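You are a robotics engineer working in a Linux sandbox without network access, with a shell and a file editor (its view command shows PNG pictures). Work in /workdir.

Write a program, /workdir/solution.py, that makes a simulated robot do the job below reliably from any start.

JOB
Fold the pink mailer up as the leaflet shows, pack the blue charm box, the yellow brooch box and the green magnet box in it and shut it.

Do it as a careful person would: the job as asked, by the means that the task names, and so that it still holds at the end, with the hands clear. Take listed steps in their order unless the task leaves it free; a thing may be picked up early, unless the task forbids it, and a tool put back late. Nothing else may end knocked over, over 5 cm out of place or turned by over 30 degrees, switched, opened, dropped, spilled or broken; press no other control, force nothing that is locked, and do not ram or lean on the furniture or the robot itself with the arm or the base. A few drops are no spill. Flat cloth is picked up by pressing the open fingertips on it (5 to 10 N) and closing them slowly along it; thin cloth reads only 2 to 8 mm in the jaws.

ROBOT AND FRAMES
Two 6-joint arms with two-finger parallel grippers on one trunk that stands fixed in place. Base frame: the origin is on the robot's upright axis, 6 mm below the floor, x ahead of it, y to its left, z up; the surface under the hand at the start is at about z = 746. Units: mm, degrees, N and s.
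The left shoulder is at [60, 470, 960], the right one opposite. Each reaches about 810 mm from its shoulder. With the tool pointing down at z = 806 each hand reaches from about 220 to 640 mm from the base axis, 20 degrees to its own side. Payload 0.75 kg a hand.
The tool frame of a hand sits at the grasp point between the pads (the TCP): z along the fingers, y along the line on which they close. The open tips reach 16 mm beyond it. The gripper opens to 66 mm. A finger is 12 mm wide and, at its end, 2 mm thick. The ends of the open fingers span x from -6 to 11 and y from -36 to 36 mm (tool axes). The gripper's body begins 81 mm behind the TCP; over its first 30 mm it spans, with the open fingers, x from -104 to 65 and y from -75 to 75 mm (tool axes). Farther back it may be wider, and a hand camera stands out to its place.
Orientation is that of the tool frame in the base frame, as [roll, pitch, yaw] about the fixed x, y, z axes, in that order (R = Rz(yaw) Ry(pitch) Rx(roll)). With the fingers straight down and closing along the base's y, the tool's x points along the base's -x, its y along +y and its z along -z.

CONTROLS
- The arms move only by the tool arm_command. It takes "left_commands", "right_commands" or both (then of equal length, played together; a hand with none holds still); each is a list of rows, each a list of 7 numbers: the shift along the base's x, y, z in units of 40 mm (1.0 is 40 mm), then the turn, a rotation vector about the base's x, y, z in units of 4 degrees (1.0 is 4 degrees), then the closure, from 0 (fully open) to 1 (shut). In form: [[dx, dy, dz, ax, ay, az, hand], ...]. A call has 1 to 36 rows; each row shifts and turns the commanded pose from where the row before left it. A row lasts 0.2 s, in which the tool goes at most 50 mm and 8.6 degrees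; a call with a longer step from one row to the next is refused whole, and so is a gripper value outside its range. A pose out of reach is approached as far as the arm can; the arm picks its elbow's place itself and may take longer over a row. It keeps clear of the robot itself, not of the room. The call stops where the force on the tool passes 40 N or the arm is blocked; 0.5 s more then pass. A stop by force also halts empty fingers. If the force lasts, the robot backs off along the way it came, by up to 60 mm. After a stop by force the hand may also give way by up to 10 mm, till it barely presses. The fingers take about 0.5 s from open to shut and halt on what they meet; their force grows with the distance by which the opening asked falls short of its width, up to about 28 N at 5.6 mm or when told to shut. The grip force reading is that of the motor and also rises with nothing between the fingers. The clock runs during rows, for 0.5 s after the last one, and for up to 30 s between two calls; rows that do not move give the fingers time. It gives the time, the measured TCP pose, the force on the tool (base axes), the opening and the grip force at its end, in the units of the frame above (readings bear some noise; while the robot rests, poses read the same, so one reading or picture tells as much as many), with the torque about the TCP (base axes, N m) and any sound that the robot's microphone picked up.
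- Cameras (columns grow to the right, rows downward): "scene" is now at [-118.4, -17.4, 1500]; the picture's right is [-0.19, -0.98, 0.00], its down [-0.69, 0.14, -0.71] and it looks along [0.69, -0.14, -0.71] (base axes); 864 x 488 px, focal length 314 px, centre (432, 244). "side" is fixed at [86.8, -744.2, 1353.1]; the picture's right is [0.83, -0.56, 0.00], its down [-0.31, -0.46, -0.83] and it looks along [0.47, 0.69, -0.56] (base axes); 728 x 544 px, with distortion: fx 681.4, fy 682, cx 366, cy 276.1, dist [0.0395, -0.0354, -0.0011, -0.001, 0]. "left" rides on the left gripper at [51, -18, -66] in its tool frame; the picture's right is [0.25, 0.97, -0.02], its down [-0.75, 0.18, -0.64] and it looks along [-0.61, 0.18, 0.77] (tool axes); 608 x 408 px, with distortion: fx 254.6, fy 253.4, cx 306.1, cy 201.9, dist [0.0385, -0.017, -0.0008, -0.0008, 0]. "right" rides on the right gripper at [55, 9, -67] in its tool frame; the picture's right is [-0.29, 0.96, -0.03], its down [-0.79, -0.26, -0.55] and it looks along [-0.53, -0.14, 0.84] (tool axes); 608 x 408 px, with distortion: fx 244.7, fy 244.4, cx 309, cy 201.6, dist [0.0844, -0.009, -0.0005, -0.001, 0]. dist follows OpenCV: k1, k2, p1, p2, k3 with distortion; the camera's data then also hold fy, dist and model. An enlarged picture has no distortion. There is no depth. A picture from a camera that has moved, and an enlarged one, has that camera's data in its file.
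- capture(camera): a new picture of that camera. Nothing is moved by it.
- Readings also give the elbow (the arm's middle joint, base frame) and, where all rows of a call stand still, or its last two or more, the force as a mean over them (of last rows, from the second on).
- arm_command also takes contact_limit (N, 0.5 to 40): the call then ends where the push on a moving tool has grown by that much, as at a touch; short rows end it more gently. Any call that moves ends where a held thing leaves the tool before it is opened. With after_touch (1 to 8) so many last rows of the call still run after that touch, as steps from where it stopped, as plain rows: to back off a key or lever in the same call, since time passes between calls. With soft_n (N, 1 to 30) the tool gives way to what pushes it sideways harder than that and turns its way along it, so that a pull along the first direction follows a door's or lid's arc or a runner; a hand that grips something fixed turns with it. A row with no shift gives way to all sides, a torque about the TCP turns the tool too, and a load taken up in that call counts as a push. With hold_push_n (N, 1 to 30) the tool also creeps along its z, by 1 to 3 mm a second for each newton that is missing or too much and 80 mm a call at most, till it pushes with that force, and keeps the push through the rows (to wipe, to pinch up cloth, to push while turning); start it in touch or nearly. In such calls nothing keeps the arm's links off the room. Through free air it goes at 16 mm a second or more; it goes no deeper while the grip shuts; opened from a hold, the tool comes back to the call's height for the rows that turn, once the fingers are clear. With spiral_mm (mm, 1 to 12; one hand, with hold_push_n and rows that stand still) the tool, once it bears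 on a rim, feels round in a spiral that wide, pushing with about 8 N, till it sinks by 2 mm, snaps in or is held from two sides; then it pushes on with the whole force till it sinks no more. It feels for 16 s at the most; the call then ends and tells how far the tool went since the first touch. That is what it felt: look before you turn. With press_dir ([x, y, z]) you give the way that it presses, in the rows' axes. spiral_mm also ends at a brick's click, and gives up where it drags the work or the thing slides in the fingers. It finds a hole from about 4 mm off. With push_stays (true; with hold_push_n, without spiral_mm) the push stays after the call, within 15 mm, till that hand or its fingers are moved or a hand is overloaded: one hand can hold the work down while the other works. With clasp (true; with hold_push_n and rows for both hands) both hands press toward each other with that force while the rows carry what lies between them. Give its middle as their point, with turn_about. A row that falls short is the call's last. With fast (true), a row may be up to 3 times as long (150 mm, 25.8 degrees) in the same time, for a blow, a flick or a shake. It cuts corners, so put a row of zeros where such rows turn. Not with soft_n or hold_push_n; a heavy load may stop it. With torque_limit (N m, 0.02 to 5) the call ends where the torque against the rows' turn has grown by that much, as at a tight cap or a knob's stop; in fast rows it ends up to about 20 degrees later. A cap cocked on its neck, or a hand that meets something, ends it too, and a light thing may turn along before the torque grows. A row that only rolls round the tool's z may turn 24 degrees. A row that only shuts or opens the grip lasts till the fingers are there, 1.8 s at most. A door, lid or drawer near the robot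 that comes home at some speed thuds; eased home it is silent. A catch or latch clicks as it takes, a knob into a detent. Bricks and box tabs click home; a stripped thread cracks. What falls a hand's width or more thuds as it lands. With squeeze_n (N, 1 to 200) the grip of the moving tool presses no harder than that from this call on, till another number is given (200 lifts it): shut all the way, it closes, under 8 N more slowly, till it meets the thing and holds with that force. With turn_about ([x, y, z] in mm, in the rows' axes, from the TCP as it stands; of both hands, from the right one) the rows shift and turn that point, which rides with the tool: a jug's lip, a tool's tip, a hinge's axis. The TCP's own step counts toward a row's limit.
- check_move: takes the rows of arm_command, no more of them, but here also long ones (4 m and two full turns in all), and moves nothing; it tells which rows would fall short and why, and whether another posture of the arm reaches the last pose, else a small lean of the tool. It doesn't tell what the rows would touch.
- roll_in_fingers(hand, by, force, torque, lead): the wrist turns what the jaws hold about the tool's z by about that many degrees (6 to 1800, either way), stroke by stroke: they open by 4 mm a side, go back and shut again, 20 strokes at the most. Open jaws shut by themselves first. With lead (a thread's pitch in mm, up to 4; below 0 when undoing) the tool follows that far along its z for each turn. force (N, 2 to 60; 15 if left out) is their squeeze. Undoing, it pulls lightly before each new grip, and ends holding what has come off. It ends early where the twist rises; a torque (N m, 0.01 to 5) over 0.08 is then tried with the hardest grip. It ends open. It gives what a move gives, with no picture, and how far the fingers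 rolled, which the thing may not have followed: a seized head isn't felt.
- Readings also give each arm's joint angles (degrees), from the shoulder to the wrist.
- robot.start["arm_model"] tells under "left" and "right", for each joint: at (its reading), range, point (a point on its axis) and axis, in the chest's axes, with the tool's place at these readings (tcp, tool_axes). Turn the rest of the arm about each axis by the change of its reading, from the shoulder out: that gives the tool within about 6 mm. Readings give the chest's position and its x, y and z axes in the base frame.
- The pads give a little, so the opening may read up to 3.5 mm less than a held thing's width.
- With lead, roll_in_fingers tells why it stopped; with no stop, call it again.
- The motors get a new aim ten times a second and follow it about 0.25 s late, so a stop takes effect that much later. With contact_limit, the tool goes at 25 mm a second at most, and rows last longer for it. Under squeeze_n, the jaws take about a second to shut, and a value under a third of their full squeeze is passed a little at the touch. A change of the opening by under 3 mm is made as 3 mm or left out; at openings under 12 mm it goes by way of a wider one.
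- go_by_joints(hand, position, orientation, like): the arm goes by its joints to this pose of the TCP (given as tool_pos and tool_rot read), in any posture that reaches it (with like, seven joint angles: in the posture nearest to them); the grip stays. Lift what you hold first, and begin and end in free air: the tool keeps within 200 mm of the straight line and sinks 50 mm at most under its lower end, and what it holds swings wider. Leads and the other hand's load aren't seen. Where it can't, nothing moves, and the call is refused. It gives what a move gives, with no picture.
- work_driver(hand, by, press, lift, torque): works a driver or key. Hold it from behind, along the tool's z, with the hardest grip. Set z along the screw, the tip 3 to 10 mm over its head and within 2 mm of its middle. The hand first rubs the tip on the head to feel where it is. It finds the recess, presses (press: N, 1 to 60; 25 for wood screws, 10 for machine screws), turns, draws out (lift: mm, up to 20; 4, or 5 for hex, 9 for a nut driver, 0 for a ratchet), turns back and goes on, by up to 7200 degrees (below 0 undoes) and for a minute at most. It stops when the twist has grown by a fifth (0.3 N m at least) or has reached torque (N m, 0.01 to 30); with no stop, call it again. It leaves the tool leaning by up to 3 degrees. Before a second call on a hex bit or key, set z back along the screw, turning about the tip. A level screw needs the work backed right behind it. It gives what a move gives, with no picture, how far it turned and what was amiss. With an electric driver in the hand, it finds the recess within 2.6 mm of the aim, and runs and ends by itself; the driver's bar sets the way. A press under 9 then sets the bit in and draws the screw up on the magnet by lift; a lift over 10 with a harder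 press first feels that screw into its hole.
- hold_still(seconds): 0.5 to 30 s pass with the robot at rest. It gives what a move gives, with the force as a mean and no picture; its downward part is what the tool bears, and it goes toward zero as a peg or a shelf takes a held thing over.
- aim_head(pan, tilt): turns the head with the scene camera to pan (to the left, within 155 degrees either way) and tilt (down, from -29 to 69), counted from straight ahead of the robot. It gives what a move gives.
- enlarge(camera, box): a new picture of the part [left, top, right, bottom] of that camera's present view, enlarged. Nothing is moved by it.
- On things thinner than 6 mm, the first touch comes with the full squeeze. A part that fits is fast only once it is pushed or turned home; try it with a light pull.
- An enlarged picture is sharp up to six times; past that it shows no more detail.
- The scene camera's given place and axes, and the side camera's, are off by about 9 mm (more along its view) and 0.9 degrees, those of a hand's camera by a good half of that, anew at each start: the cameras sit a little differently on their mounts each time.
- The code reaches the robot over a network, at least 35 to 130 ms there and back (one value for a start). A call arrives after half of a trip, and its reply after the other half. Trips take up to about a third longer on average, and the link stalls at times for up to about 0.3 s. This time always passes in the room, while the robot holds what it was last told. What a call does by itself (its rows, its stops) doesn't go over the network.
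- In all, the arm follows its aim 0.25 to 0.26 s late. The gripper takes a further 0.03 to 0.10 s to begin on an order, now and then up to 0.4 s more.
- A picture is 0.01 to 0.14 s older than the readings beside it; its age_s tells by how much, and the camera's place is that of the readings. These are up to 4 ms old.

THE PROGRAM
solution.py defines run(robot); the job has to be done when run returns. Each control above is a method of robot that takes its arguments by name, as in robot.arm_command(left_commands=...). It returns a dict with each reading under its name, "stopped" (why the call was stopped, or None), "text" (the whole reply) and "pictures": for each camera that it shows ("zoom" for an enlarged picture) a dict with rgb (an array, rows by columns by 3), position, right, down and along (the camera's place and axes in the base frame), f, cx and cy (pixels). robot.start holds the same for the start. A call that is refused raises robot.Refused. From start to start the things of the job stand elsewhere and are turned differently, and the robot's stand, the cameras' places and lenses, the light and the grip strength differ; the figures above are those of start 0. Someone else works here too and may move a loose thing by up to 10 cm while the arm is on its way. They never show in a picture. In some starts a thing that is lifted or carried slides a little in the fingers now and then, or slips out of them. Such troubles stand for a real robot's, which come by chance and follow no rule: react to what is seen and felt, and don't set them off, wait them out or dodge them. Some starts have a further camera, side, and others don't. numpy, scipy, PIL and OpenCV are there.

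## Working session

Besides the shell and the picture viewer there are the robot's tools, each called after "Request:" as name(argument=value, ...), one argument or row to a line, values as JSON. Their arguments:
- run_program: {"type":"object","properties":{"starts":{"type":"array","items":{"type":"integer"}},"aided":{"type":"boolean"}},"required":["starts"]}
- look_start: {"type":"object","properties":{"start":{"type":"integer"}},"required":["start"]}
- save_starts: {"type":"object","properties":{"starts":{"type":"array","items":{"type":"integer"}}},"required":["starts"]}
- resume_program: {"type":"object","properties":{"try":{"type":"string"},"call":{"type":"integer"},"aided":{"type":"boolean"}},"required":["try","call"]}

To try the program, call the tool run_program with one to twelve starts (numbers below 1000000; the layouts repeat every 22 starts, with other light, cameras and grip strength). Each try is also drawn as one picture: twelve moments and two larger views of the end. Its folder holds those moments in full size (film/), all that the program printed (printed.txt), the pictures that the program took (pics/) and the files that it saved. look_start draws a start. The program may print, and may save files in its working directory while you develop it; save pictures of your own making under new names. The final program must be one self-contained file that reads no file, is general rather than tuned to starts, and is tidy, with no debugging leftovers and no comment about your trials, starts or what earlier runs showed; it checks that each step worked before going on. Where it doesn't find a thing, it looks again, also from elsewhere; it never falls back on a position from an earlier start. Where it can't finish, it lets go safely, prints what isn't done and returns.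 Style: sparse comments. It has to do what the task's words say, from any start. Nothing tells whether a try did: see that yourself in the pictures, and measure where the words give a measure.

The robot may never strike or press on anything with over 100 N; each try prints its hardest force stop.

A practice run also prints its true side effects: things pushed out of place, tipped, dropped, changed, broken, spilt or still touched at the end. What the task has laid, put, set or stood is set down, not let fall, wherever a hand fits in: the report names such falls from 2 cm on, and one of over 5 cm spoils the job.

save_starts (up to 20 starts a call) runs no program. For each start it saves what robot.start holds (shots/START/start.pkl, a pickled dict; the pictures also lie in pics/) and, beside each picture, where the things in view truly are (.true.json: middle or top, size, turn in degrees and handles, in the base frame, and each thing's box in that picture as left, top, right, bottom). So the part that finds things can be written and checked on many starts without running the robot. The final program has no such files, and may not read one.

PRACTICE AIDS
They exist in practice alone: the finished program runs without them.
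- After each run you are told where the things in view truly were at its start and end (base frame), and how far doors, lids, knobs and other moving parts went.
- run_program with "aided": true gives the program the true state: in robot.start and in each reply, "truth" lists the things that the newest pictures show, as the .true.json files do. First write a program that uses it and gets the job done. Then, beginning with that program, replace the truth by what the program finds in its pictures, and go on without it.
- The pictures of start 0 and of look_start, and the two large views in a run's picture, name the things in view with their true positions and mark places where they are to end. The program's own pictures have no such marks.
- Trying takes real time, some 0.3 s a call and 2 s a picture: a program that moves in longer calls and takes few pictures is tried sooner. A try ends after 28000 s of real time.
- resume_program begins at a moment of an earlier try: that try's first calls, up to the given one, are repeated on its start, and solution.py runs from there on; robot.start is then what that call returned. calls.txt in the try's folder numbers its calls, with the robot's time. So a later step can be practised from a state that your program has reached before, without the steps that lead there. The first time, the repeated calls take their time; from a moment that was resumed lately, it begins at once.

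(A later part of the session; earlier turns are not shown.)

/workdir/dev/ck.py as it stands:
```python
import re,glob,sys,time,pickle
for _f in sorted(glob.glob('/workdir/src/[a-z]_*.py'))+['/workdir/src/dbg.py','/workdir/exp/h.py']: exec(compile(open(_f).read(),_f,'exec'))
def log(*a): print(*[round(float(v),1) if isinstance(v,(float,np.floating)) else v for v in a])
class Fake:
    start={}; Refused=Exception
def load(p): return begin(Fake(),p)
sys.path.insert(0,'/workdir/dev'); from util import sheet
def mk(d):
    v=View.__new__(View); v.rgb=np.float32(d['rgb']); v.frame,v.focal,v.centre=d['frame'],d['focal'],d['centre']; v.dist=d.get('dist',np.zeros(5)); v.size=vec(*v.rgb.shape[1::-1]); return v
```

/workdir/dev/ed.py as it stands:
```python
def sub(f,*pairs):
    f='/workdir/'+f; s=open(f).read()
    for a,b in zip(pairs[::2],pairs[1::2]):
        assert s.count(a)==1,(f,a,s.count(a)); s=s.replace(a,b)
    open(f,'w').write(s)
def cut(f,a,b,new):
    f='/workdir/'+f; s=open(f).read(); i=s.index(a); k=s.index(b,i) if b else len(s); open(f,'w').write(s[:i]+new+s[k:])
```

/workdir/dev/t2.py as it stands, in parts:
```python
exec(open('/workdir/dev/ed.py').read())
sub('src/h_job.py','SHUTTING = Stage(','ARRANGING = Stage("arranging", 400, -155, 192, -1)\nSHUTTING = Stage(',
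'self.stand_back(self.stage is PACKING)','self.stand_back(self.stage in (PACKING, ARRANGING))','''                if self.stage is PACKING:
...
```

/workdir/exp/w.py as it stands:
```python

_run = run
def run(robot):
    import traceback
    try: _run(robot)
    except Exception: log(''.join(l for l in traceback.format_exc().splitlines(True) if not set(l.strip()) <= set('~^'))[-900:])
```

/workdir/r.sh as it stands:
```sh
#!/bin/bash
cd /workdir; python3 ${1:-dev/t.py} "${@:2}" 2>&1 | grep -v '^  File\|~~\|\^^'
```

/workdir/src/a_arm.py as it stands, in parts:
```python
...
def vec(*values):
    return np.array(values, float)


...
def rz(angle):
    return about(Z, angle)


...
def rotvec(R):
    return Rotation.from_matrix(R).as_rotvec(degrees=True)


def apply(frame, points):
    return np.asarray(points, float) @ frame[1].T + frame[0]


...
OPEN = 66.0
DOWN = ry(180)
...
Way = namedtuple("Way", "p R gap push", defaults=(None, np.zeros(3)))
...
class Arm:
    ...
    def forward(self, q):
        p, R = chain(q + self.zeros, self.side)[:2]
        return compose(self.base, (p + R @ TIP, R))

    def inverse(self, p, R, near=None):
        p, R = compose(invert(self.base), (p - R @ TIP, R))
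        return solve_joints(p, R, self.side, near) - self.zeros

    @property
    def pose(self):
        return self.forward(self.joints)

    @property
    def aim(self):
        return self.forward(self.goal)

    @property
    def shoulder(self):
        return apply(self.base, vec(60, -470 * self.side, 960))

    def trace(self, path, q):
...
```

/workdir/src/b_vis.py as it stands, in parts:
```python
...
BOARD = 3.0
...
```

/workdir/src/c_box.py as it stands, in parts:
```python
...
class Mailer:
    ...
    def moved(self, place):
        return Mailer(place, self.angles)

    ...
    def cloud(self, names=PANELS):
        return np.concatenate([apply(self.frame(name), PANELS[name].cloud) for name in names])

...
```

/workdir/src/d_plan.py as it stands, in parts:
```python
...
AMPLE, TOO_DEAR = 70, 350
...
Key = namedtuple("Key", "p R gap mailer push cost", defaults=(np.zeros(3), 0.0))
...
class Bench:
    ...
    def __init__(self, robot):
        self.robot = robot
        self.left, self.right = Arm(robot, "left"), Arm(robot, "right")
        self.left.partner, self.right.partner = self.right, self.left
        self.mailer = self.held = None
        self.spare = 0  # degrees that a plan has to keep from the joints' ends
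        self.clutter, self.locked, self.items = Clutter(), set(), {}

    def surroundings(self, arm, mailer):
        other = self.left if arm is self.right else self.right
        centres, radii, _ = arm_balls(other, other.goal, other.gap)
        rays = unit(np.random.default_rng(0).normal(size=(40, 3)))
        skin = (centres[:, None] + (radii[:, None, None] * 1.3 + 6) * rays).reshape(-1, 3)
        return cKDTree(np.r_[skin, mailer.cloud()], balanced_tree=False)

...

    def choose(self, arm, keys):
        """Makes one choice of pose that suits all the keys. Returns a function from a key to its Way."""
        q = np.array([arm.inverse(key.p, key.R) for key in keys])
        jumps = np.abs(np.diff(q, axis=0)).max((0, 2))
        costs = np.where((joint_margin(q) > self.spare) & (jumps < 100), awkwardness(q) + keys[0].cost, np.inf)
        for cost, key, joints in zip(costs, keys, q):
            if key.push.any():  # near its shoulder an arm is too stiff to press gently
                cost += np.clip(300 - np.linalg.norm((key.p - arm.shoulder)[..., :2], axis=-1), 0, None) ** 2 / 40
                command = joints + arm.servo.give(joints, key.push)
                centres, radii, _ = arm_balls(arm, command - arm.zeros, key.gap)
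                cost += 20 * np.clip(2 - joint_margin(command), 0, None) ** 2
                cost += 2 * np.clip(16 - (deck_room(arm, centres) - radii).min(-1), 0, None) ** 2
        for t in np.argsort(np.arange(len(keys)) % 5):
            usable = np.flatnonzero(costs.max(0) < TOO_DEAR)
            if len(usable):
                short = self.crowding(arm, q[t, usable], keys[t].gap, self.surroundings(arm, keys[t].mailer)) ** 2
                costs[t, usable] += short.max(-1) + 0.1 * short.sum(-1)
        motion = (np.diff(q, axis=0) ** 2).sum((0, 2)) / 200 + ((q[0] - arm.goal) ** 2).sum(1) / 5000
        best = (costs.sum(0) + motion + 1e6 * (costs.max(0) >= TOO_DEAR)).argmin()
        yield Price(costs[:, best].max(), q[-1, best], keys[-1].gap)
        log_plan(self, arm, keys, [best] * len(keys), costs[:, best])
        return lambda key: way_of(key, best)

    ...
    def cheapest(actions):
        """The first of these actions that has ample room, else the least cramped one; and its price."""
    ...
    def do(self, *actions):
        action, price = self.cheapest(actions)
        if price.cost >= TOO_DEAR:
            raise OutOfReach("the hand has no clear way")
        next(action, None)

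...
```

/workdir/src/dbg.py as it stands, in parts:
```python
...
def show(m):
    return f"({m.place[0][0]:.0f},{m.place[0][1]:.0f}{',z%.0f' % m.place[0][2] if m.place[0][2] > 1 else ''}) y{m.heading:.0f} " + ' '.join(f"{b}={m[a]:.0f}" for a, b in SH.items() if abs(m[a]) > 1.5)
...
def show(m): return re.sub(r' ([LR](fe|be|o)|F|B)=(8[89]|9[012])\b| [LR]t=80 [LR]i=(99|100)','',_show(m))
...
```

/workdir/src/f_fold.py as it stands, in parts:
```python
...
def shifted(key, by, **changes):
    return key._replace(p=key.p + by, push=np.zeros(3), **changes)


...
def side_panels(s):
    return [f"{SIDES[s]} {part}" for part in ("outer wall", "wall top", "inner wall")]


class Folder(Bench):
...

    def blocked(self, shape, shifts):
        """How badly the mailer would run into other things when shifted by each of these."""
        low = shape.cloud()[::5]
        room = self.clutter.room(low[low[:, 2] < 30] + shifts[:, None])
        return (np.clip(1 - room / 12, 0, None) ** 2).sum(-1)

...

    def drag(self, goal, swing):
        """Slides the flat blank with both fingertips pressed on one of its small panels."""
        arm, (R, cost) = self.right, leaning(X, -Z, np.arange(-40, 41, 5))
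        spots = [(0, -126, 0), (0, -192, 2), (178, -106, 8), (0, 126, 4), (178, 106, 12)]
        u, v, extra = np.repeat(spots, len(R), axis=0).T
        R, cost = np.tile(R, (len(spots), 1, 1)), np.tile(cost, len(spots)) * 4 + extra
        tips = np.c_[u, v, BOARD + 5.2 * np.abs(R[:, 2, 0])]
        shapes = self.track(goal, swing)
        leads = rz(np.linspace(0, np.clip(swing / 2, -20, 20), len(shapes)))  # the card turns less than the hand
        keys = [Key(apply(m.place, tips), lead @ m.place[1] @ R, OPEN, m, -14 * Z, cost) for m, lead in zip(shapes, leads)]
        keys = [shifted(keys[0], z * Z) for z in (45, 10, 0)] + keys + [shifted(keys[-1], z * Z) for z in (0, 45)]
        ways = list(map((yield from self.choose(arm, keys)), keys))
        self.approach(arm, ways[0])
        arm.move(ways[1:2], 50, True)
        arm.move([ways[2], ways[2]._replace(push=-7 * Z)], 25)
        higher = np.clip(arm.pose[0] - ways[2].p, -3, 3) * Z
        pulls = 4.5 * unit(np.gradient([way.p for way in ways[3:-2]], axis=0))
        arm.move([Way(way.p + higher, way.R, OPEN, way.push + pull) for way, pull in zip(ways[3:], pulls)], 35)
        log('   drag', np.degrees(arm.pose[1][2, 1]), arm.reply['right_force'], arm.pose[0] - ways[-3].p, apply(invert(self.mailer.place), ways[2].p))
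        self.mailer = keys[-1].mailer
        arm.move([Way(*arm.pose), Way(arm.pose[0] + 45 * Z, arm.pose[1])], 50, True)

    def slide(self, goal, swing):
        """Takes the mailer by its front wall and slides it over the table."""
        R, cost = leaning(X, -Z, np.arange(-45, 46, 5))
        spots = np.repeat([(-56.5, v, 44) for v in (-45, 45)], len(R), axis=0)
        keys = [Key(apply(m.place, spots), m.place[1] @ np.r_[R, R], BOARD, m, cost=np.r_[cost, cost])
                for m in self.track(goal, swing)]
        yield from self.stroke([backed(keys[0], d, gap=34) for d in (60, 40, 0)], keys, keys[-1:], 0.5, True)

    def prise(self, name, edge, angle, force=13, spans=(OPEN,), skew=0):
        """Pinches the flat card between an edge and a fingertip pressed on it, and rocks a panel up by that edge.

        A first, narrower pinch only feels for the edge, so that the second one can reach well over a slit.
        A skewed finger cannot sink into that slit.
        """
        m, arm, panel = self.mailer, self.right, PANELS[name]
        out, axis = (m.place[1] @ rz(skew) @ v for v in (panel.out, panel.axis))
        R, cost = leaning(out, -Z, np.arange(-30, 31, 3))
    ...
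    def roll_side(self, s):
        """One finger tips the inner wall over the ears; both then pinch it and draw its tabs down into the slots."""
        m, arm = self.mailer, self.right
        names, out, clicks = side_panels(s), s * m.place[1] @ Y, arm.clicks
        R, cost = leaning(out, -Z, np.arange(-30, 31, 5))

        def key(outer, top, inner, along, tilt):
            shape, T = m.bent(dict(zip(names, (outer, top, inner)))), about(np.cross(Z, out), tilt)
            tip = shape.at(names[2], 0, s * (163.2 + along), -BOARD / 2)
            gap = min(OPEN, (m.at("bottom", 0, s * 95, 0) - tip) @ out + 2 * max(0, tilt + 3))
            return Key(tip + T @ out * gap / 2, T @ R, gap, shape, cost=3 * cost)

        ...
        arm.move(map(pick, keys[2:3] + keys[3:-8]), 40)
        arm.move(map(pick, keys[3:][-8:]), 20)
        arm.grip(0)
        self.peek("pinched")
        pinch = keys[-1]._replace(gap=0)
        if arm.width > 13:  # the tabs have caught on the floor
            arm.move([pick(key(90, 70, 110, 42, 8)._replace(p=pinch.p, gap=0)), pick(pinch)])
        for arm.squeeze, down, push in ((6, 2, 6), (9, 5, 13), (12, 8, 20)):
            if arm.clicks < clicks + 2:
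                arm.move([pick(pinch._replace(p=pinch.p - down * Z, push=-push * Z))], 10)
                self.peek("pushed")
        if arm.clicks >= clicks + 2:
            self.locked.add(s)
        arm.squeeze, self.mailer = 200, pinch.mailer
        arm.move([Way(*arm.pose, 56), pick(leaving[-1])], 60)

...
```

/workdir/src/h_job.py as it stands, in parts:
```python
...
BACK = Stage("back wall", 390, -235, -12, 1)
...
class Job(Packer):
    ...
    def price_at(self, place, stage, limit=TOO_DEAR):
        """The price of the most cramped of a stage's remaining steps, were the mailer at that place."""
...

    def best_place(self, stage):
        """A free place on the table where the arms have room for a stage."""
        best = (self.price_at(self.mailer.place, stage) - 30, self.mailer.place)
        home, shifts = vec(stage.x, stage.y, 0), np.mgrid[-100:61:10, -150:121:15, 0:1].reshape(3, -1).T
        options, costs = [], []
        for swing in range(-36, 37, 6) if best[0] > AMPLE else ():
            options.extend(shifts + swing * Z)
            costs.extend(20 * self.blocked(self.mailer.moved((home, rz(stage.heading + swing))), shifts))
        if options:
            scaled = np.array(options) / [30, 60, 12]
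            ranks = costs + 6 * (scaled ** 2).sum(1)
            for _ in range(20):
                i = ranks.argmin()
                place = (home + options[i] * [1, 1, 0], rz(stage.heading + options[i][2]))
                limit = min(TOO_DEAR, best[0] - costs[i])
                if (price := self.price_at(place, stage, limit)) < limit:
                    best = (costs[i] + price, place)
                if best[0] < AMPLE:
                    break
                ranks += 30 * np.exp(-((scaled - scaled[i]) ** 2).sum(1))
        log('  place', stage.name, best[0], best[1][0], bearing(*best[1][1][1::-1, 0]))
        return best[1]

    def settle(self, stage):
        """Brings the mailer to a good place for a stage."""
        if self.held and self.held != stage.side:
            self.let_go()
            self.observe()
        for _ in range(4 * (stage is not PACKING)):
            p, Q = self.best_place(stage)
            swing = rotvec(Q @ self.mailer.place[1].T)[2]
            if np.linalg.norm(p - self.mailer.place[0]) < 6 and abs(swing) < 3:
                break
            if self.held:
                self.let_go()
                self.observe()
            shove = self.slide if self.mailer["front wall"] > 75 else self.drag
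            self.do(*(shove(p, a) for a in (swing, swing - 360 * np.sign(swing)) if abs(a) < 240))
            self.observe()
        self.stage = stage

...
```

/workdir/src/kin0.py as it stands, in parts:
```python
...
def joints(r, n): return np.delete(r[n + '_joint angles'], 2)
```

```bash
cd /workdir && cat > dev/t.py <<'E'
from ed import *
sub('src/d_plan.py','''    def choose(self, arm, keys):
        """Makes one choice of pose that suits all the keys. Returns a function from a key to its Way."""''','''    def choose(self, arm, keys, leaps=()):
        """Makes one choice of pose that suits all the keys, and returns a function from a key to its Way.

        After the keys numbered in leaps, the arm goes by its joints.
        """''','jumps = np.abs(np.diff(q, axis=0)).max((0, 2))','jumps = np.abs(np.delete(np.diff(q, axis=0), leaps, axis=0)).max((0, 2))',
'''        self.spare = 0''','''        self.spare = 0''')
cut('src/f_fold.py','    def blocked(self','    def drag(self','''    def blocked(self, shape, shifts=np.zeros((1, 3))):
        """How badly the mailer would run into other things when shifted by each of these."""
        low = shape.cloud()[::5]
        room = self.clutter.room(low[low[:, 2] < 30] + shifts[:, None])
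        return 20 * (np.clip(1 - room / 12, 0, None) ** 2).sum(-1)

    def track(self, goal, swing):
        """The mailer's shapes on its way over the table, round the other things; and how badly it rubs on them."""
        p, Q = self.mailer.place
        detours = np.mgrid[-120:121:10, -160:161:10, 0:1].reshape(3, -1).T
        strides, home = ((detours - detours[:, None]) ** 2).sum(-1) / 200, len(detours) // 2
        count = 3 + int(max(abs(swing) / 9, np.linalg.norm(goal - p) / 25))
        shapes = [self.mailer.moved((p + (goal - p) * t, rz(swing * t) @ Q)) for t in np.linspace(0, 1, count)]
        totals = [1e9 * strides[home]]
        for shape in shapes[1:-1]:
            totals.append((totals[-1] + strides).min(1) + 2 * self.blocked(shape, detours) + strides[home] / 8)
        path, i = shapes[-1:], home
        for shape, total in zip(shapes[-2::-1], totals[::-1]):
            i = (total + strides[i]).argmin()
            path.insert(0, shape.shifted(*detours[i]))
        rubs = [self.blocked(shape)[0] for shape in path]
        return path, max(rubs) - max(rubs[0], rubs[-1])

''')
sub('src/f_fold.py','''        shapes = self.track(goal, swing)
''','''        shapes, rub = self.track(goal, swing)
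''','''        keys = [Key(apply(m.place, tips), lead @ m.place[1] @ R, OPEN, m, -14 * Z, cost) for m, lead in zip(shapes, leads)]''',
'''        keys = [Key(apply(m.place, tips), lead @ m.place[1] @ R, OPEN, m, -14 * Z, cost + min(200, 2 * rub))
                for m, lead in zip(shapes, leads)]''',
'''        keys = [Key(apply(m.place, spots), m.place[1] @ np.r_[R, R], BOARD, m, cost=np.r_[cost, cost])
                for m in self.track(goal, swing)]
''','''        shapes, rub = self.track(goal, swing)
        R, cost = np.r_[R, R], np.r_[cost, cost] + min(200, 2 * rub)
        keys = [Key(apply(m.place, spots), m.place[1] @ R, BOARD, m, cost=cost) for m in shapes]
''','''    def prise(self''','''    def shoves(self, place):
        """The ways to bring the mailer to that place."""
        swing = rotvec(place[1] @ self.mailer.place[1].T)[2]
        shove = self.slide if self.mailer["front wall"] > 75 else self.drag
        return [shove(place[0], angle) for angle in (swing, swing - 360 * np.sign(swing)) if abs(angle) < 240]

    def prise(self''',
'names, out, clicks = side_panels(s), s * m.place[1] @ Y, arm.clicks','names, out, home = side_panels(s), s * m.place[1] @ Y, self.clicks + 2',
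'if arm.clicks < clicks + 2:','if self.clicks < home:','if arm.clicks >= clicks + 2:','if self.clicks >= home:')
sub('src/d_plan.py','''    def surroundings(self''','''    @property
    def clicks(self):
        return self.left.clicks + self.right.clicks

    def surroundings(self''')
sub('src/h_job.py','costs.extend(20 * self.blocked(','costs.extend(self.blocked(',
'''                if (price := self.price_at(place, stage, limit)) < limit:
                    best = (costs[i] + price, place)
''','''                if (price := self.price_at(place, stage, limit)) < limit and (trip := self.trip_price(place)) < TOO_DEAR:
                    best = min(best, (costs[i] + price + max(0, trip - 30), place), key=lambda entry: entry[0])
''','''    def best_place(self''','''    def trip_price(self, place):
        twin = copy(self)
        twin.left = copy(self.left)
        twin.left.goal = self.left.inverse(vec(330, 480, 250), DOWN)
        return self.cheapest(twin.shoves(place))[1].cost

    def best_place(self''',
'''            swing = rotvec(Q @ self.mailer.place[1].T)[2]
            if np.linalg.norm(p - self.mailer.place[0]) < 6 and abs(swing) < 3:''','''            if np.linalg.norm(p - self.mailer.place[0]) < 6 and abs(rotvec(Q @ self.mailer.place[1].T)[2]) < 3:''',
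'''            shove = self.slide if self.mailer["front wall"] > 75 else self.drag
            self.do(*(shove(p, a) for a in (swing, swing - 360 * np.sign(swing)) if abs(a) < 240))
''','''            self.do(*self.shoves((p, Q)))
''')
E
./r.sh; cat > dev/t.py <<'E'
from ck import *
import ck,sim
j=load('090_start79/c128'); t=time.time()
P,rub=j.track(vec(400,-205,0),-54)
for m in P: print(show(m)[:15],j.blocked(m),end='; ')
print(rub,time.time()-t); t=time.time(); pl=j.best_place(BACK); print(j.trip_price(pl),time.time()-t)
import re
for d in sorted(glob.glob('/workdir/runs/090_*')+glob.glob('/workdir/runs/089_*')):
    L=open(d+'/log.txt').read().split('\n'); c=None; o=[]; want=None
    for l in L:
        if m:=re.match(r'  place .* \[\s*(\S+)\s+(\S+)\s+\S+\s*\] (\S+)',l):
            j=load(os.path.basename(d)+'/'+c); pl=(vec(float(m[1]),float(m[2]),0),rz(float(m[3])))
            if np.linalg.norm(pl[0]-j.mailer.place[0])>6:
                sw=rotvec(pl[1]@j.mailer.place[1].T)[2]
                o.append('%s %.0f/%.0f'%(l[8:12],min(j.track(pl[0],a)[1] for a in (sw,sw-360*np.sign(sw)) if abs(a)<240),j.trip_price(pl)))
        elif m:=re.match(r'  (c\d+) ',l): c=m[1]
    print(d[-2:],o)
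E
./r.sh
```

```text
(398,-343) y24  [11.59]; (369,-356) y18  [0.04]; (349,-358) y11  [0.]; (339,-351) y4 t [0.69]; (329,-354) y-3  [0.]; (329,-347) y-9  [7.23]; (350,-319) y-16 [111.08]; (360,-282) y-23 [13.49]; (400,-205) y-30 [8.25]; 99.48945372022723 0.2349402904510498
  place back wall 21.2 [ 330. -355.    0.] -6.0
0.0 2.303839921951294
55 ['left 0/0']
56 ['fron 0/0', 'back 0/0', 'righ 0/0', 'left 0/0', "lid' 0/0"]
57 ['fron 0/0', 'back 0/0', 'righ 0/0', 'left 0/7']
58 ['back 0/0', 'left 0/0', "lid' 0/0"]
59 ['fron 0/0', 'back 0/0', 'left 0/0']
60 ['fron 0/0', 'back 0/0', 'righ 0/0', 'left 0/0', 'shut 0/0']
61 ['fron 0/0', 'left 0/0']
62 ['fron 4/21', 'back 0/0', 'left 0/0', "lid' 0/0", 'shut 0/0']
63 ['back 0/0', 'righ 0/0', 'back 0/0', 'left 0/0', "lid' 0/0", 'arra 0/0', 'shut 0/0']
64 []
65 []
67 ['fron 5/13', 'fron 0/0', 'fron 0/0', 'fron 0/0', 'back 0/0', 'back 0/0', 'left 0/0', "lid' 0/0"]
66 ['left 0/0']
68 ['fron 0/8', 'back 0/0', 'back 0/0', 'righ 0/0', 'left 0/0', "lid' 0/0"]
69 ['left 0/0']
70 ['fron 26/51', 'back 0/0']
71 ['fron 0/4', 'fron 0/2', 'back 0/0', 'righ 0/0', 'left 0/0', "lid' 0/0"]
72 ['fron 0/0', 'fron 0/0', 'fron 0/0', 'fron 0/0', 'left 0/0']
78 ['fron 0/0', 'back 0/0', 'righ 0/0', 'left 0/0', 'arra 0/0']
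79 ['fron 0/0', 'back 94/188', 'righ 0/0', 'left 0/0', "lid' 0/0", 'shut 0/0']
81 ['fron 0/0', 'fron 0/0', 'fron 0/0', 'back 0/0', 'left 0/0']
83 ['fron 0/0', 'fron 0/0', 'back 0/0', 'back 0/0', 'left 0/0']
86 ['fron 2/4', 'back 0/0', 'left 1/1', "lid' 0/0"]
87 ['back 0/0', 'righ 0/0', 'left 0/0']
```

```bash
cd /workdir && wc -l src/*.py exp/*.py && cat b.sh tidy.sh && cat src/g_pack.py
```

```text
   330 src/a_arm.py
   324 src/b_vis.py
    95 src/c_box.py
   227 src/d_plan.py
    78 src/dbg.py
   143 src/e_see.py
   390 src/f_fold.py
   158 src/g_pack.py
   334 src/h_job.py
    28 src/kin0.py
    16 src/vis0.py
    35 exp/cal.py
     5 exp/e.py
    15 exp/e1.py
    15 exp/e2.py
    57 exp/e3.py
    21 exp/e4.py
    24 exp/e5.py
    27 exp/e6.py
    15 exp/e7.py
    37 exp/e8.py
    53 exp/h.py
    25 exp/t2.py
     6 exp/w.py
  2458 total
#!/bin/bash
cd /workdir; cat src/[a-z]_*.py src/dbg.py "$@" exp/w.py > solution.py; python3 -m py_compile solution.py
#!/bin/bash
cd /workdir; python3 - <<'P'
import glob,re
s='\n\n\n'.join(open(f).read().strip('\n') for f in sorted(glob.glob('src/[a-z]_*.py')))+'\n'
s=''.join(l for l in s.splitlines(True) if not re.match(r'\s*(log\w*\(|self\.peek\(|if VERB|self\.debug|LAST\[)',l))
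open('solution.py','w').write(s); compile(s,'s','exec')
print(len(s.splitlines()),'lines; longest',max(map(len,s.splitlines())),re.findall(r'\blog_|[^.]\blog\(|peek|VERB|CHUNK|debug|LAST|truth',s))
P
# ---------------------------------------------------------------- packing

ROW = 3  # the boxes lie in a row this far behind the middle of the mailer's bottom
HUES = {"blue charm box": 206, "yellow brooch box": 54, "green magnet box": 111}
LABEL, BOX = vec(58, 34.3, 0), vec(65.4, 42.4, 17.6)
LABEL_HEIGHT, GRIP_HEIGHT = 20.5, 10


class Item(namedtuple("Item", "place size")):
    """A small box; the x axis of its place runs along it."""

    def corners(self):
        return apply(self.place, (np.indices((2, 2, 2)).reshape(3, -1).T - [0.5, 0.5, -0.2]) * self.size)


def chroma(rgb):
    return np.log(rgb + 12) @ np.float32([[1, 0], [-0.5, 0.866], [-0.5, -0.866]])


def label_rim(offset):
    """Points along the four sides of a box's label, this far outside it, and the sides' normals."""
    normals = np.array([X, -X, Y, -Y])[:, None]
    along = np.cross(normals, Z) * np.linspace(-0.38, 0.38, 12)[:, None]
    return (normals / 2 + along) * LABEL + normals * offset, normals + 0 * along


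def spot_labels(view, hue):
    """Rough places of the most likely white labels with a border of this hue."""
    step, corner, shape, reach = 1.5, vec(130, -550), (360, 680), 27
    colour = chroma(view.plan(corner, shape, step, LABEL_HEIGHT)) @ np.float32(rz(hue)[:2, :2])
    colour -= blur(colour, 40) / 2
    strength = cv2.dilate(colour[..., 0] - 0.7 * np.abs(colour[..., 1]), np.ones((3, 3)))
    best, yaws = np.zeros((2, *shape))
    for yaw in range(0, 180, 6):
        kernels = np.zeros((4, 2 * reach + 1, 2 * reach + 1), np.float32)
        for offset in (-4.5, 2.3):
            i, j, _ = np.int32(np.round(label_rim(offset)[0] @ rz(yaw).T / step + reach)).T
            kernels[np.arange(4), i, j] = np.sign(offset) / len(i)
        score = np.min([cv2.filter2D(strength, -1, blur(kernel, 0.7)) for kernel in kernels], axis=0)
        yaws[score > best], best = yaw, np.maximum(best, score)
    peaks = np.argwhere((best == cv2.dilate(best, np.ones((15, 15)))) & (best > 0.02))
    return [(vec(*corner + step * cell, 0), rz(yaws[tuple(cell)]))
            for cell in sorted(peaks, key=lambda cell: -best[tuple(cell)])[:6]]


def match_label(view, hue, place, least=0.9):
    """The box of this hue whose label lies near that place, if at least that share of its rim is in the picture."""
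    rgb = blur(view.rgb, 0.7)
    colour = np.dstack([chroma(rgb) @ np.float32(rz(hue)[:2, :2]), np.log(rgb.min(axis=2) + 12)])
    points, normals = (a.reshape(-1, 3) for a in label_rim(0))

    def pixels(x, offset=0):
        rim = (points * (1 + x[3]) + offset * normals) @ rz(x[2]).T
        return view.project(apply(place, rim + (x[0], x[1], LABEL_HEIGHT)))

    x = np.zeros(4)
    for span in (7, 4, 2):
        inward = pixels(x, -1) - pixels(x)
        scale = min(6, np.linalg.norm(inward, axis=1).mean())
        found, size = find_steps(colour[..., 0], pixels(x), unit(inward), np.ceil(span * scale) + 1)
        shown = view.inside(found) & view.inside(pixels(x))
        fit = least_squares(lambda x: ((pixels(x) - found) * unit(inward)).sum(1) * shown / scale, x,
                            loss="cauchy", f_scale=span / 4, max_nfev=20)
        x = fit.x
    if shown.mean() < least:
        return None
    tinge, stray, pale = (sample(colour, pixels(x, 2.2)[None]) - sample(colour, pixels(x, -3)[None]))[0, shown].T
    fitting = np.mean((np.abs(fit.fun[shown]) < 1) & (size[shown] > 0.03) & (tinge > 1.5 * np.abs(stray)))
    LAST[:] = [*apply(place, x[:3] * [1, 1, 0])[:2], fitting, x[3], 0, 0, np.median(tinge), np.median(stray) / np.median(tinge), np.median(pale)]
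    if fitting > 0.7 and abs(x[3]) < 0.2 and np.median(tinge) > 0.08 and np.median(pale) < -0.24:
        return Item(compose(place, (x[:3] * [1, 1, 0], rz(x[2]))), BOX * (1 + x[3]))
    return None


def find_box(view, hue):
    return next(filter(None, (match_label(view, hue, place) for place in spot_labels(view, hue))), None)


class Packer(Folder):
    def slot(self, v):
        return compose(self.mailer.place, (vec(ROW, v, 0), np.eye(3)))

    def carry(self, arm, name, goal, shove=0):
        """Takes a box by its long sides and sets it down at the goal. One finger then shoves it on sideways."""
        item, (R, cost) = self.items[name], leaning(Y, -Z, np.arange(-42, 43, 7))
        tilt, flip, i = np.array(np.meshgrid([0, -8, 8], [0, 180], range(len(R)))).reshape(3, -1)
        width, out = item.size[1], goal[1] @ Y * np.sign(shove)
        take = Key(item.place[0] + GRIP_HEIGHT * Z, item.place[1] @ about(X, tilt) @ R[i], width + 14, self.mailer,
                   cost=5 * cost[i] + 3 * np.abs(tilt))
        put = Key(goal[0] + (GRIP_HEIGHT - 1) * Z, goal[1] @ rz(flip) @ R[i], width + 6, self.mailer)
        over, above, leaving = backed(take, 50), shifted(put, 95 * Z), [put]
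        for angle, distance in ((16, 0), (25, abs(shove) + 3)) if shove else ():
            T = about(np.cross(out, Z), angle)
            leaving.append(put._replace(p=put.p + distance * out + (T @ out - out) * put.gap / 2, R=T @ put.R))
        leaving.append(shifted(leaving[-1], 85 * Z - 15 * out))
        pick = yield from self.choose(arm, [over, take, shifted(take, 40 * Z), above] + leaving)

        def bear(key, speed, free=True):
            arm.move([pick(key._replace(gap=arm.gap))], speed, free)
            if abs(arm.width - width) > 8:
                raise Trouble(f"the {name} is not between the fingers")

        self.travel(arm, pick(over))
        if not (seen := match_label(hand_view(arm), HUES[name], item.place, 0.5)):
            raise Moved(f"the {name} has moved")
        log('   seen', seen.place[0] - item.place[0], seen.size, item.size)
        take = shifted(take, seen.place[0] - item.place[0])
        arm.move([pick(backed(take, 22))], 50, True)
        arm.move([pick(take)], 30)
        arm.squeeze = 9
        arm.grip(width - 18)
        self.peek("gripped")
        bear(shifted(take, 40 * Z), 40)
        arm.loaded = pick(take._replace(gap=arm.gap))
        self.approach(arm, pick(above._replace(gap=arm.gap)))
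        bear(above, 60)
        bear(shifted(put, 24 * Z), 60)
        bear(put._replace(push=-2 * Z), 25, False)
        self.peek("put")
        arm.squeeze, arm.loaded = 200, None
        arm.grip(put.gap)
        arm.move(map(pick, leaving[:-1]), 20)
        self.peek("shoved")
        arm.move(map(pick, leaving[-1:]), 60, True)

    def nudge(self, name, goal):
        """Slides a box with both fingertips pressed on its top."""
        arm, (p, Q), (R, cost) = self.right, self.items[name].place, leaning(X, -Z, np.arange(-30, 31, 6))
        swing = wrap(rotvec(goal[1] @ Q.T)[2], 180)
        top = (BOARD + self.items[name].size[2] + 5.2 * np.abs(R[:, 2, :1])) * Z
        keys = [Key(at + top, rz(angle) @ Q @ R, 40, self.mailer, -5 * Z, 5 * cost) for at, angle in ((p, 0), (goal[0], swing))]
        keys = [shifted(keys[0], z * Z) for z in (75, 10, 0)] + keys + [shifted(keys[1], z * Z) for z in (0, 75)]
        ways = list(map((yield from self.choose(arm, keys)), keys))
        self.approach(arm, ways[0])
        arm.move(ways[1:2], 60, True)
        arm.move(ways[2:5], 12)
        self.peek("nudged")
        arm.move(ways[5:], 60, True)

    def relays(self, name):
        """Ways for the left hand to put a box on a free spot where the right hand can take it."""
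        item = self.items[name]
        clutter, mailer = copy(self.clutter).erase(item.corners()), cKDTree(self.mailer.cloud()[:, :2])
        x, y, yaw = np.mgrid[230:521:8, -120:201:8, 0:180:15].reshape(3, -1)
        p, R = np.c_[x, y, 0 * x].astype(float), rz(yaw)
        footprint = np.mgrid[-3:4, -3:4, 0:1].reshape(3, -1).T * (item.size + [0, 14, 0]) / 6
        room = clutter.room(p[:, None] + footprint @ np.swapaxes(R, 1, 2)).min(1)
        ranks = 3 * np.clip(9 - room, 0, None) ** 2 + np.clip(75 - mailer.query(p[:, :2])[0], 0, None) ** 2 / 8
        for arm, reach in ((self.left, 130), (self.right, 80)):
            away = (p - arm.shoulder) * [1, 1, 0]
            lean = reach * np.abs((unit(away) * R[..., 0]).sum(1))
            ranks += np.clip(np.linalg.norm(away, axis=1) - lean - 500, 0, None) ** 2 / 100
        for _ in range(8):
            i = ranks.argmin()
            yield self.carry(self.left, name, (p[i], R[i]))
            ranks += 40 * np.exp(-((p - p[i]) ** 2).sum(1) / 1600 - wrap(yaw - yaw[i], 180) ** 2 / 900)
```

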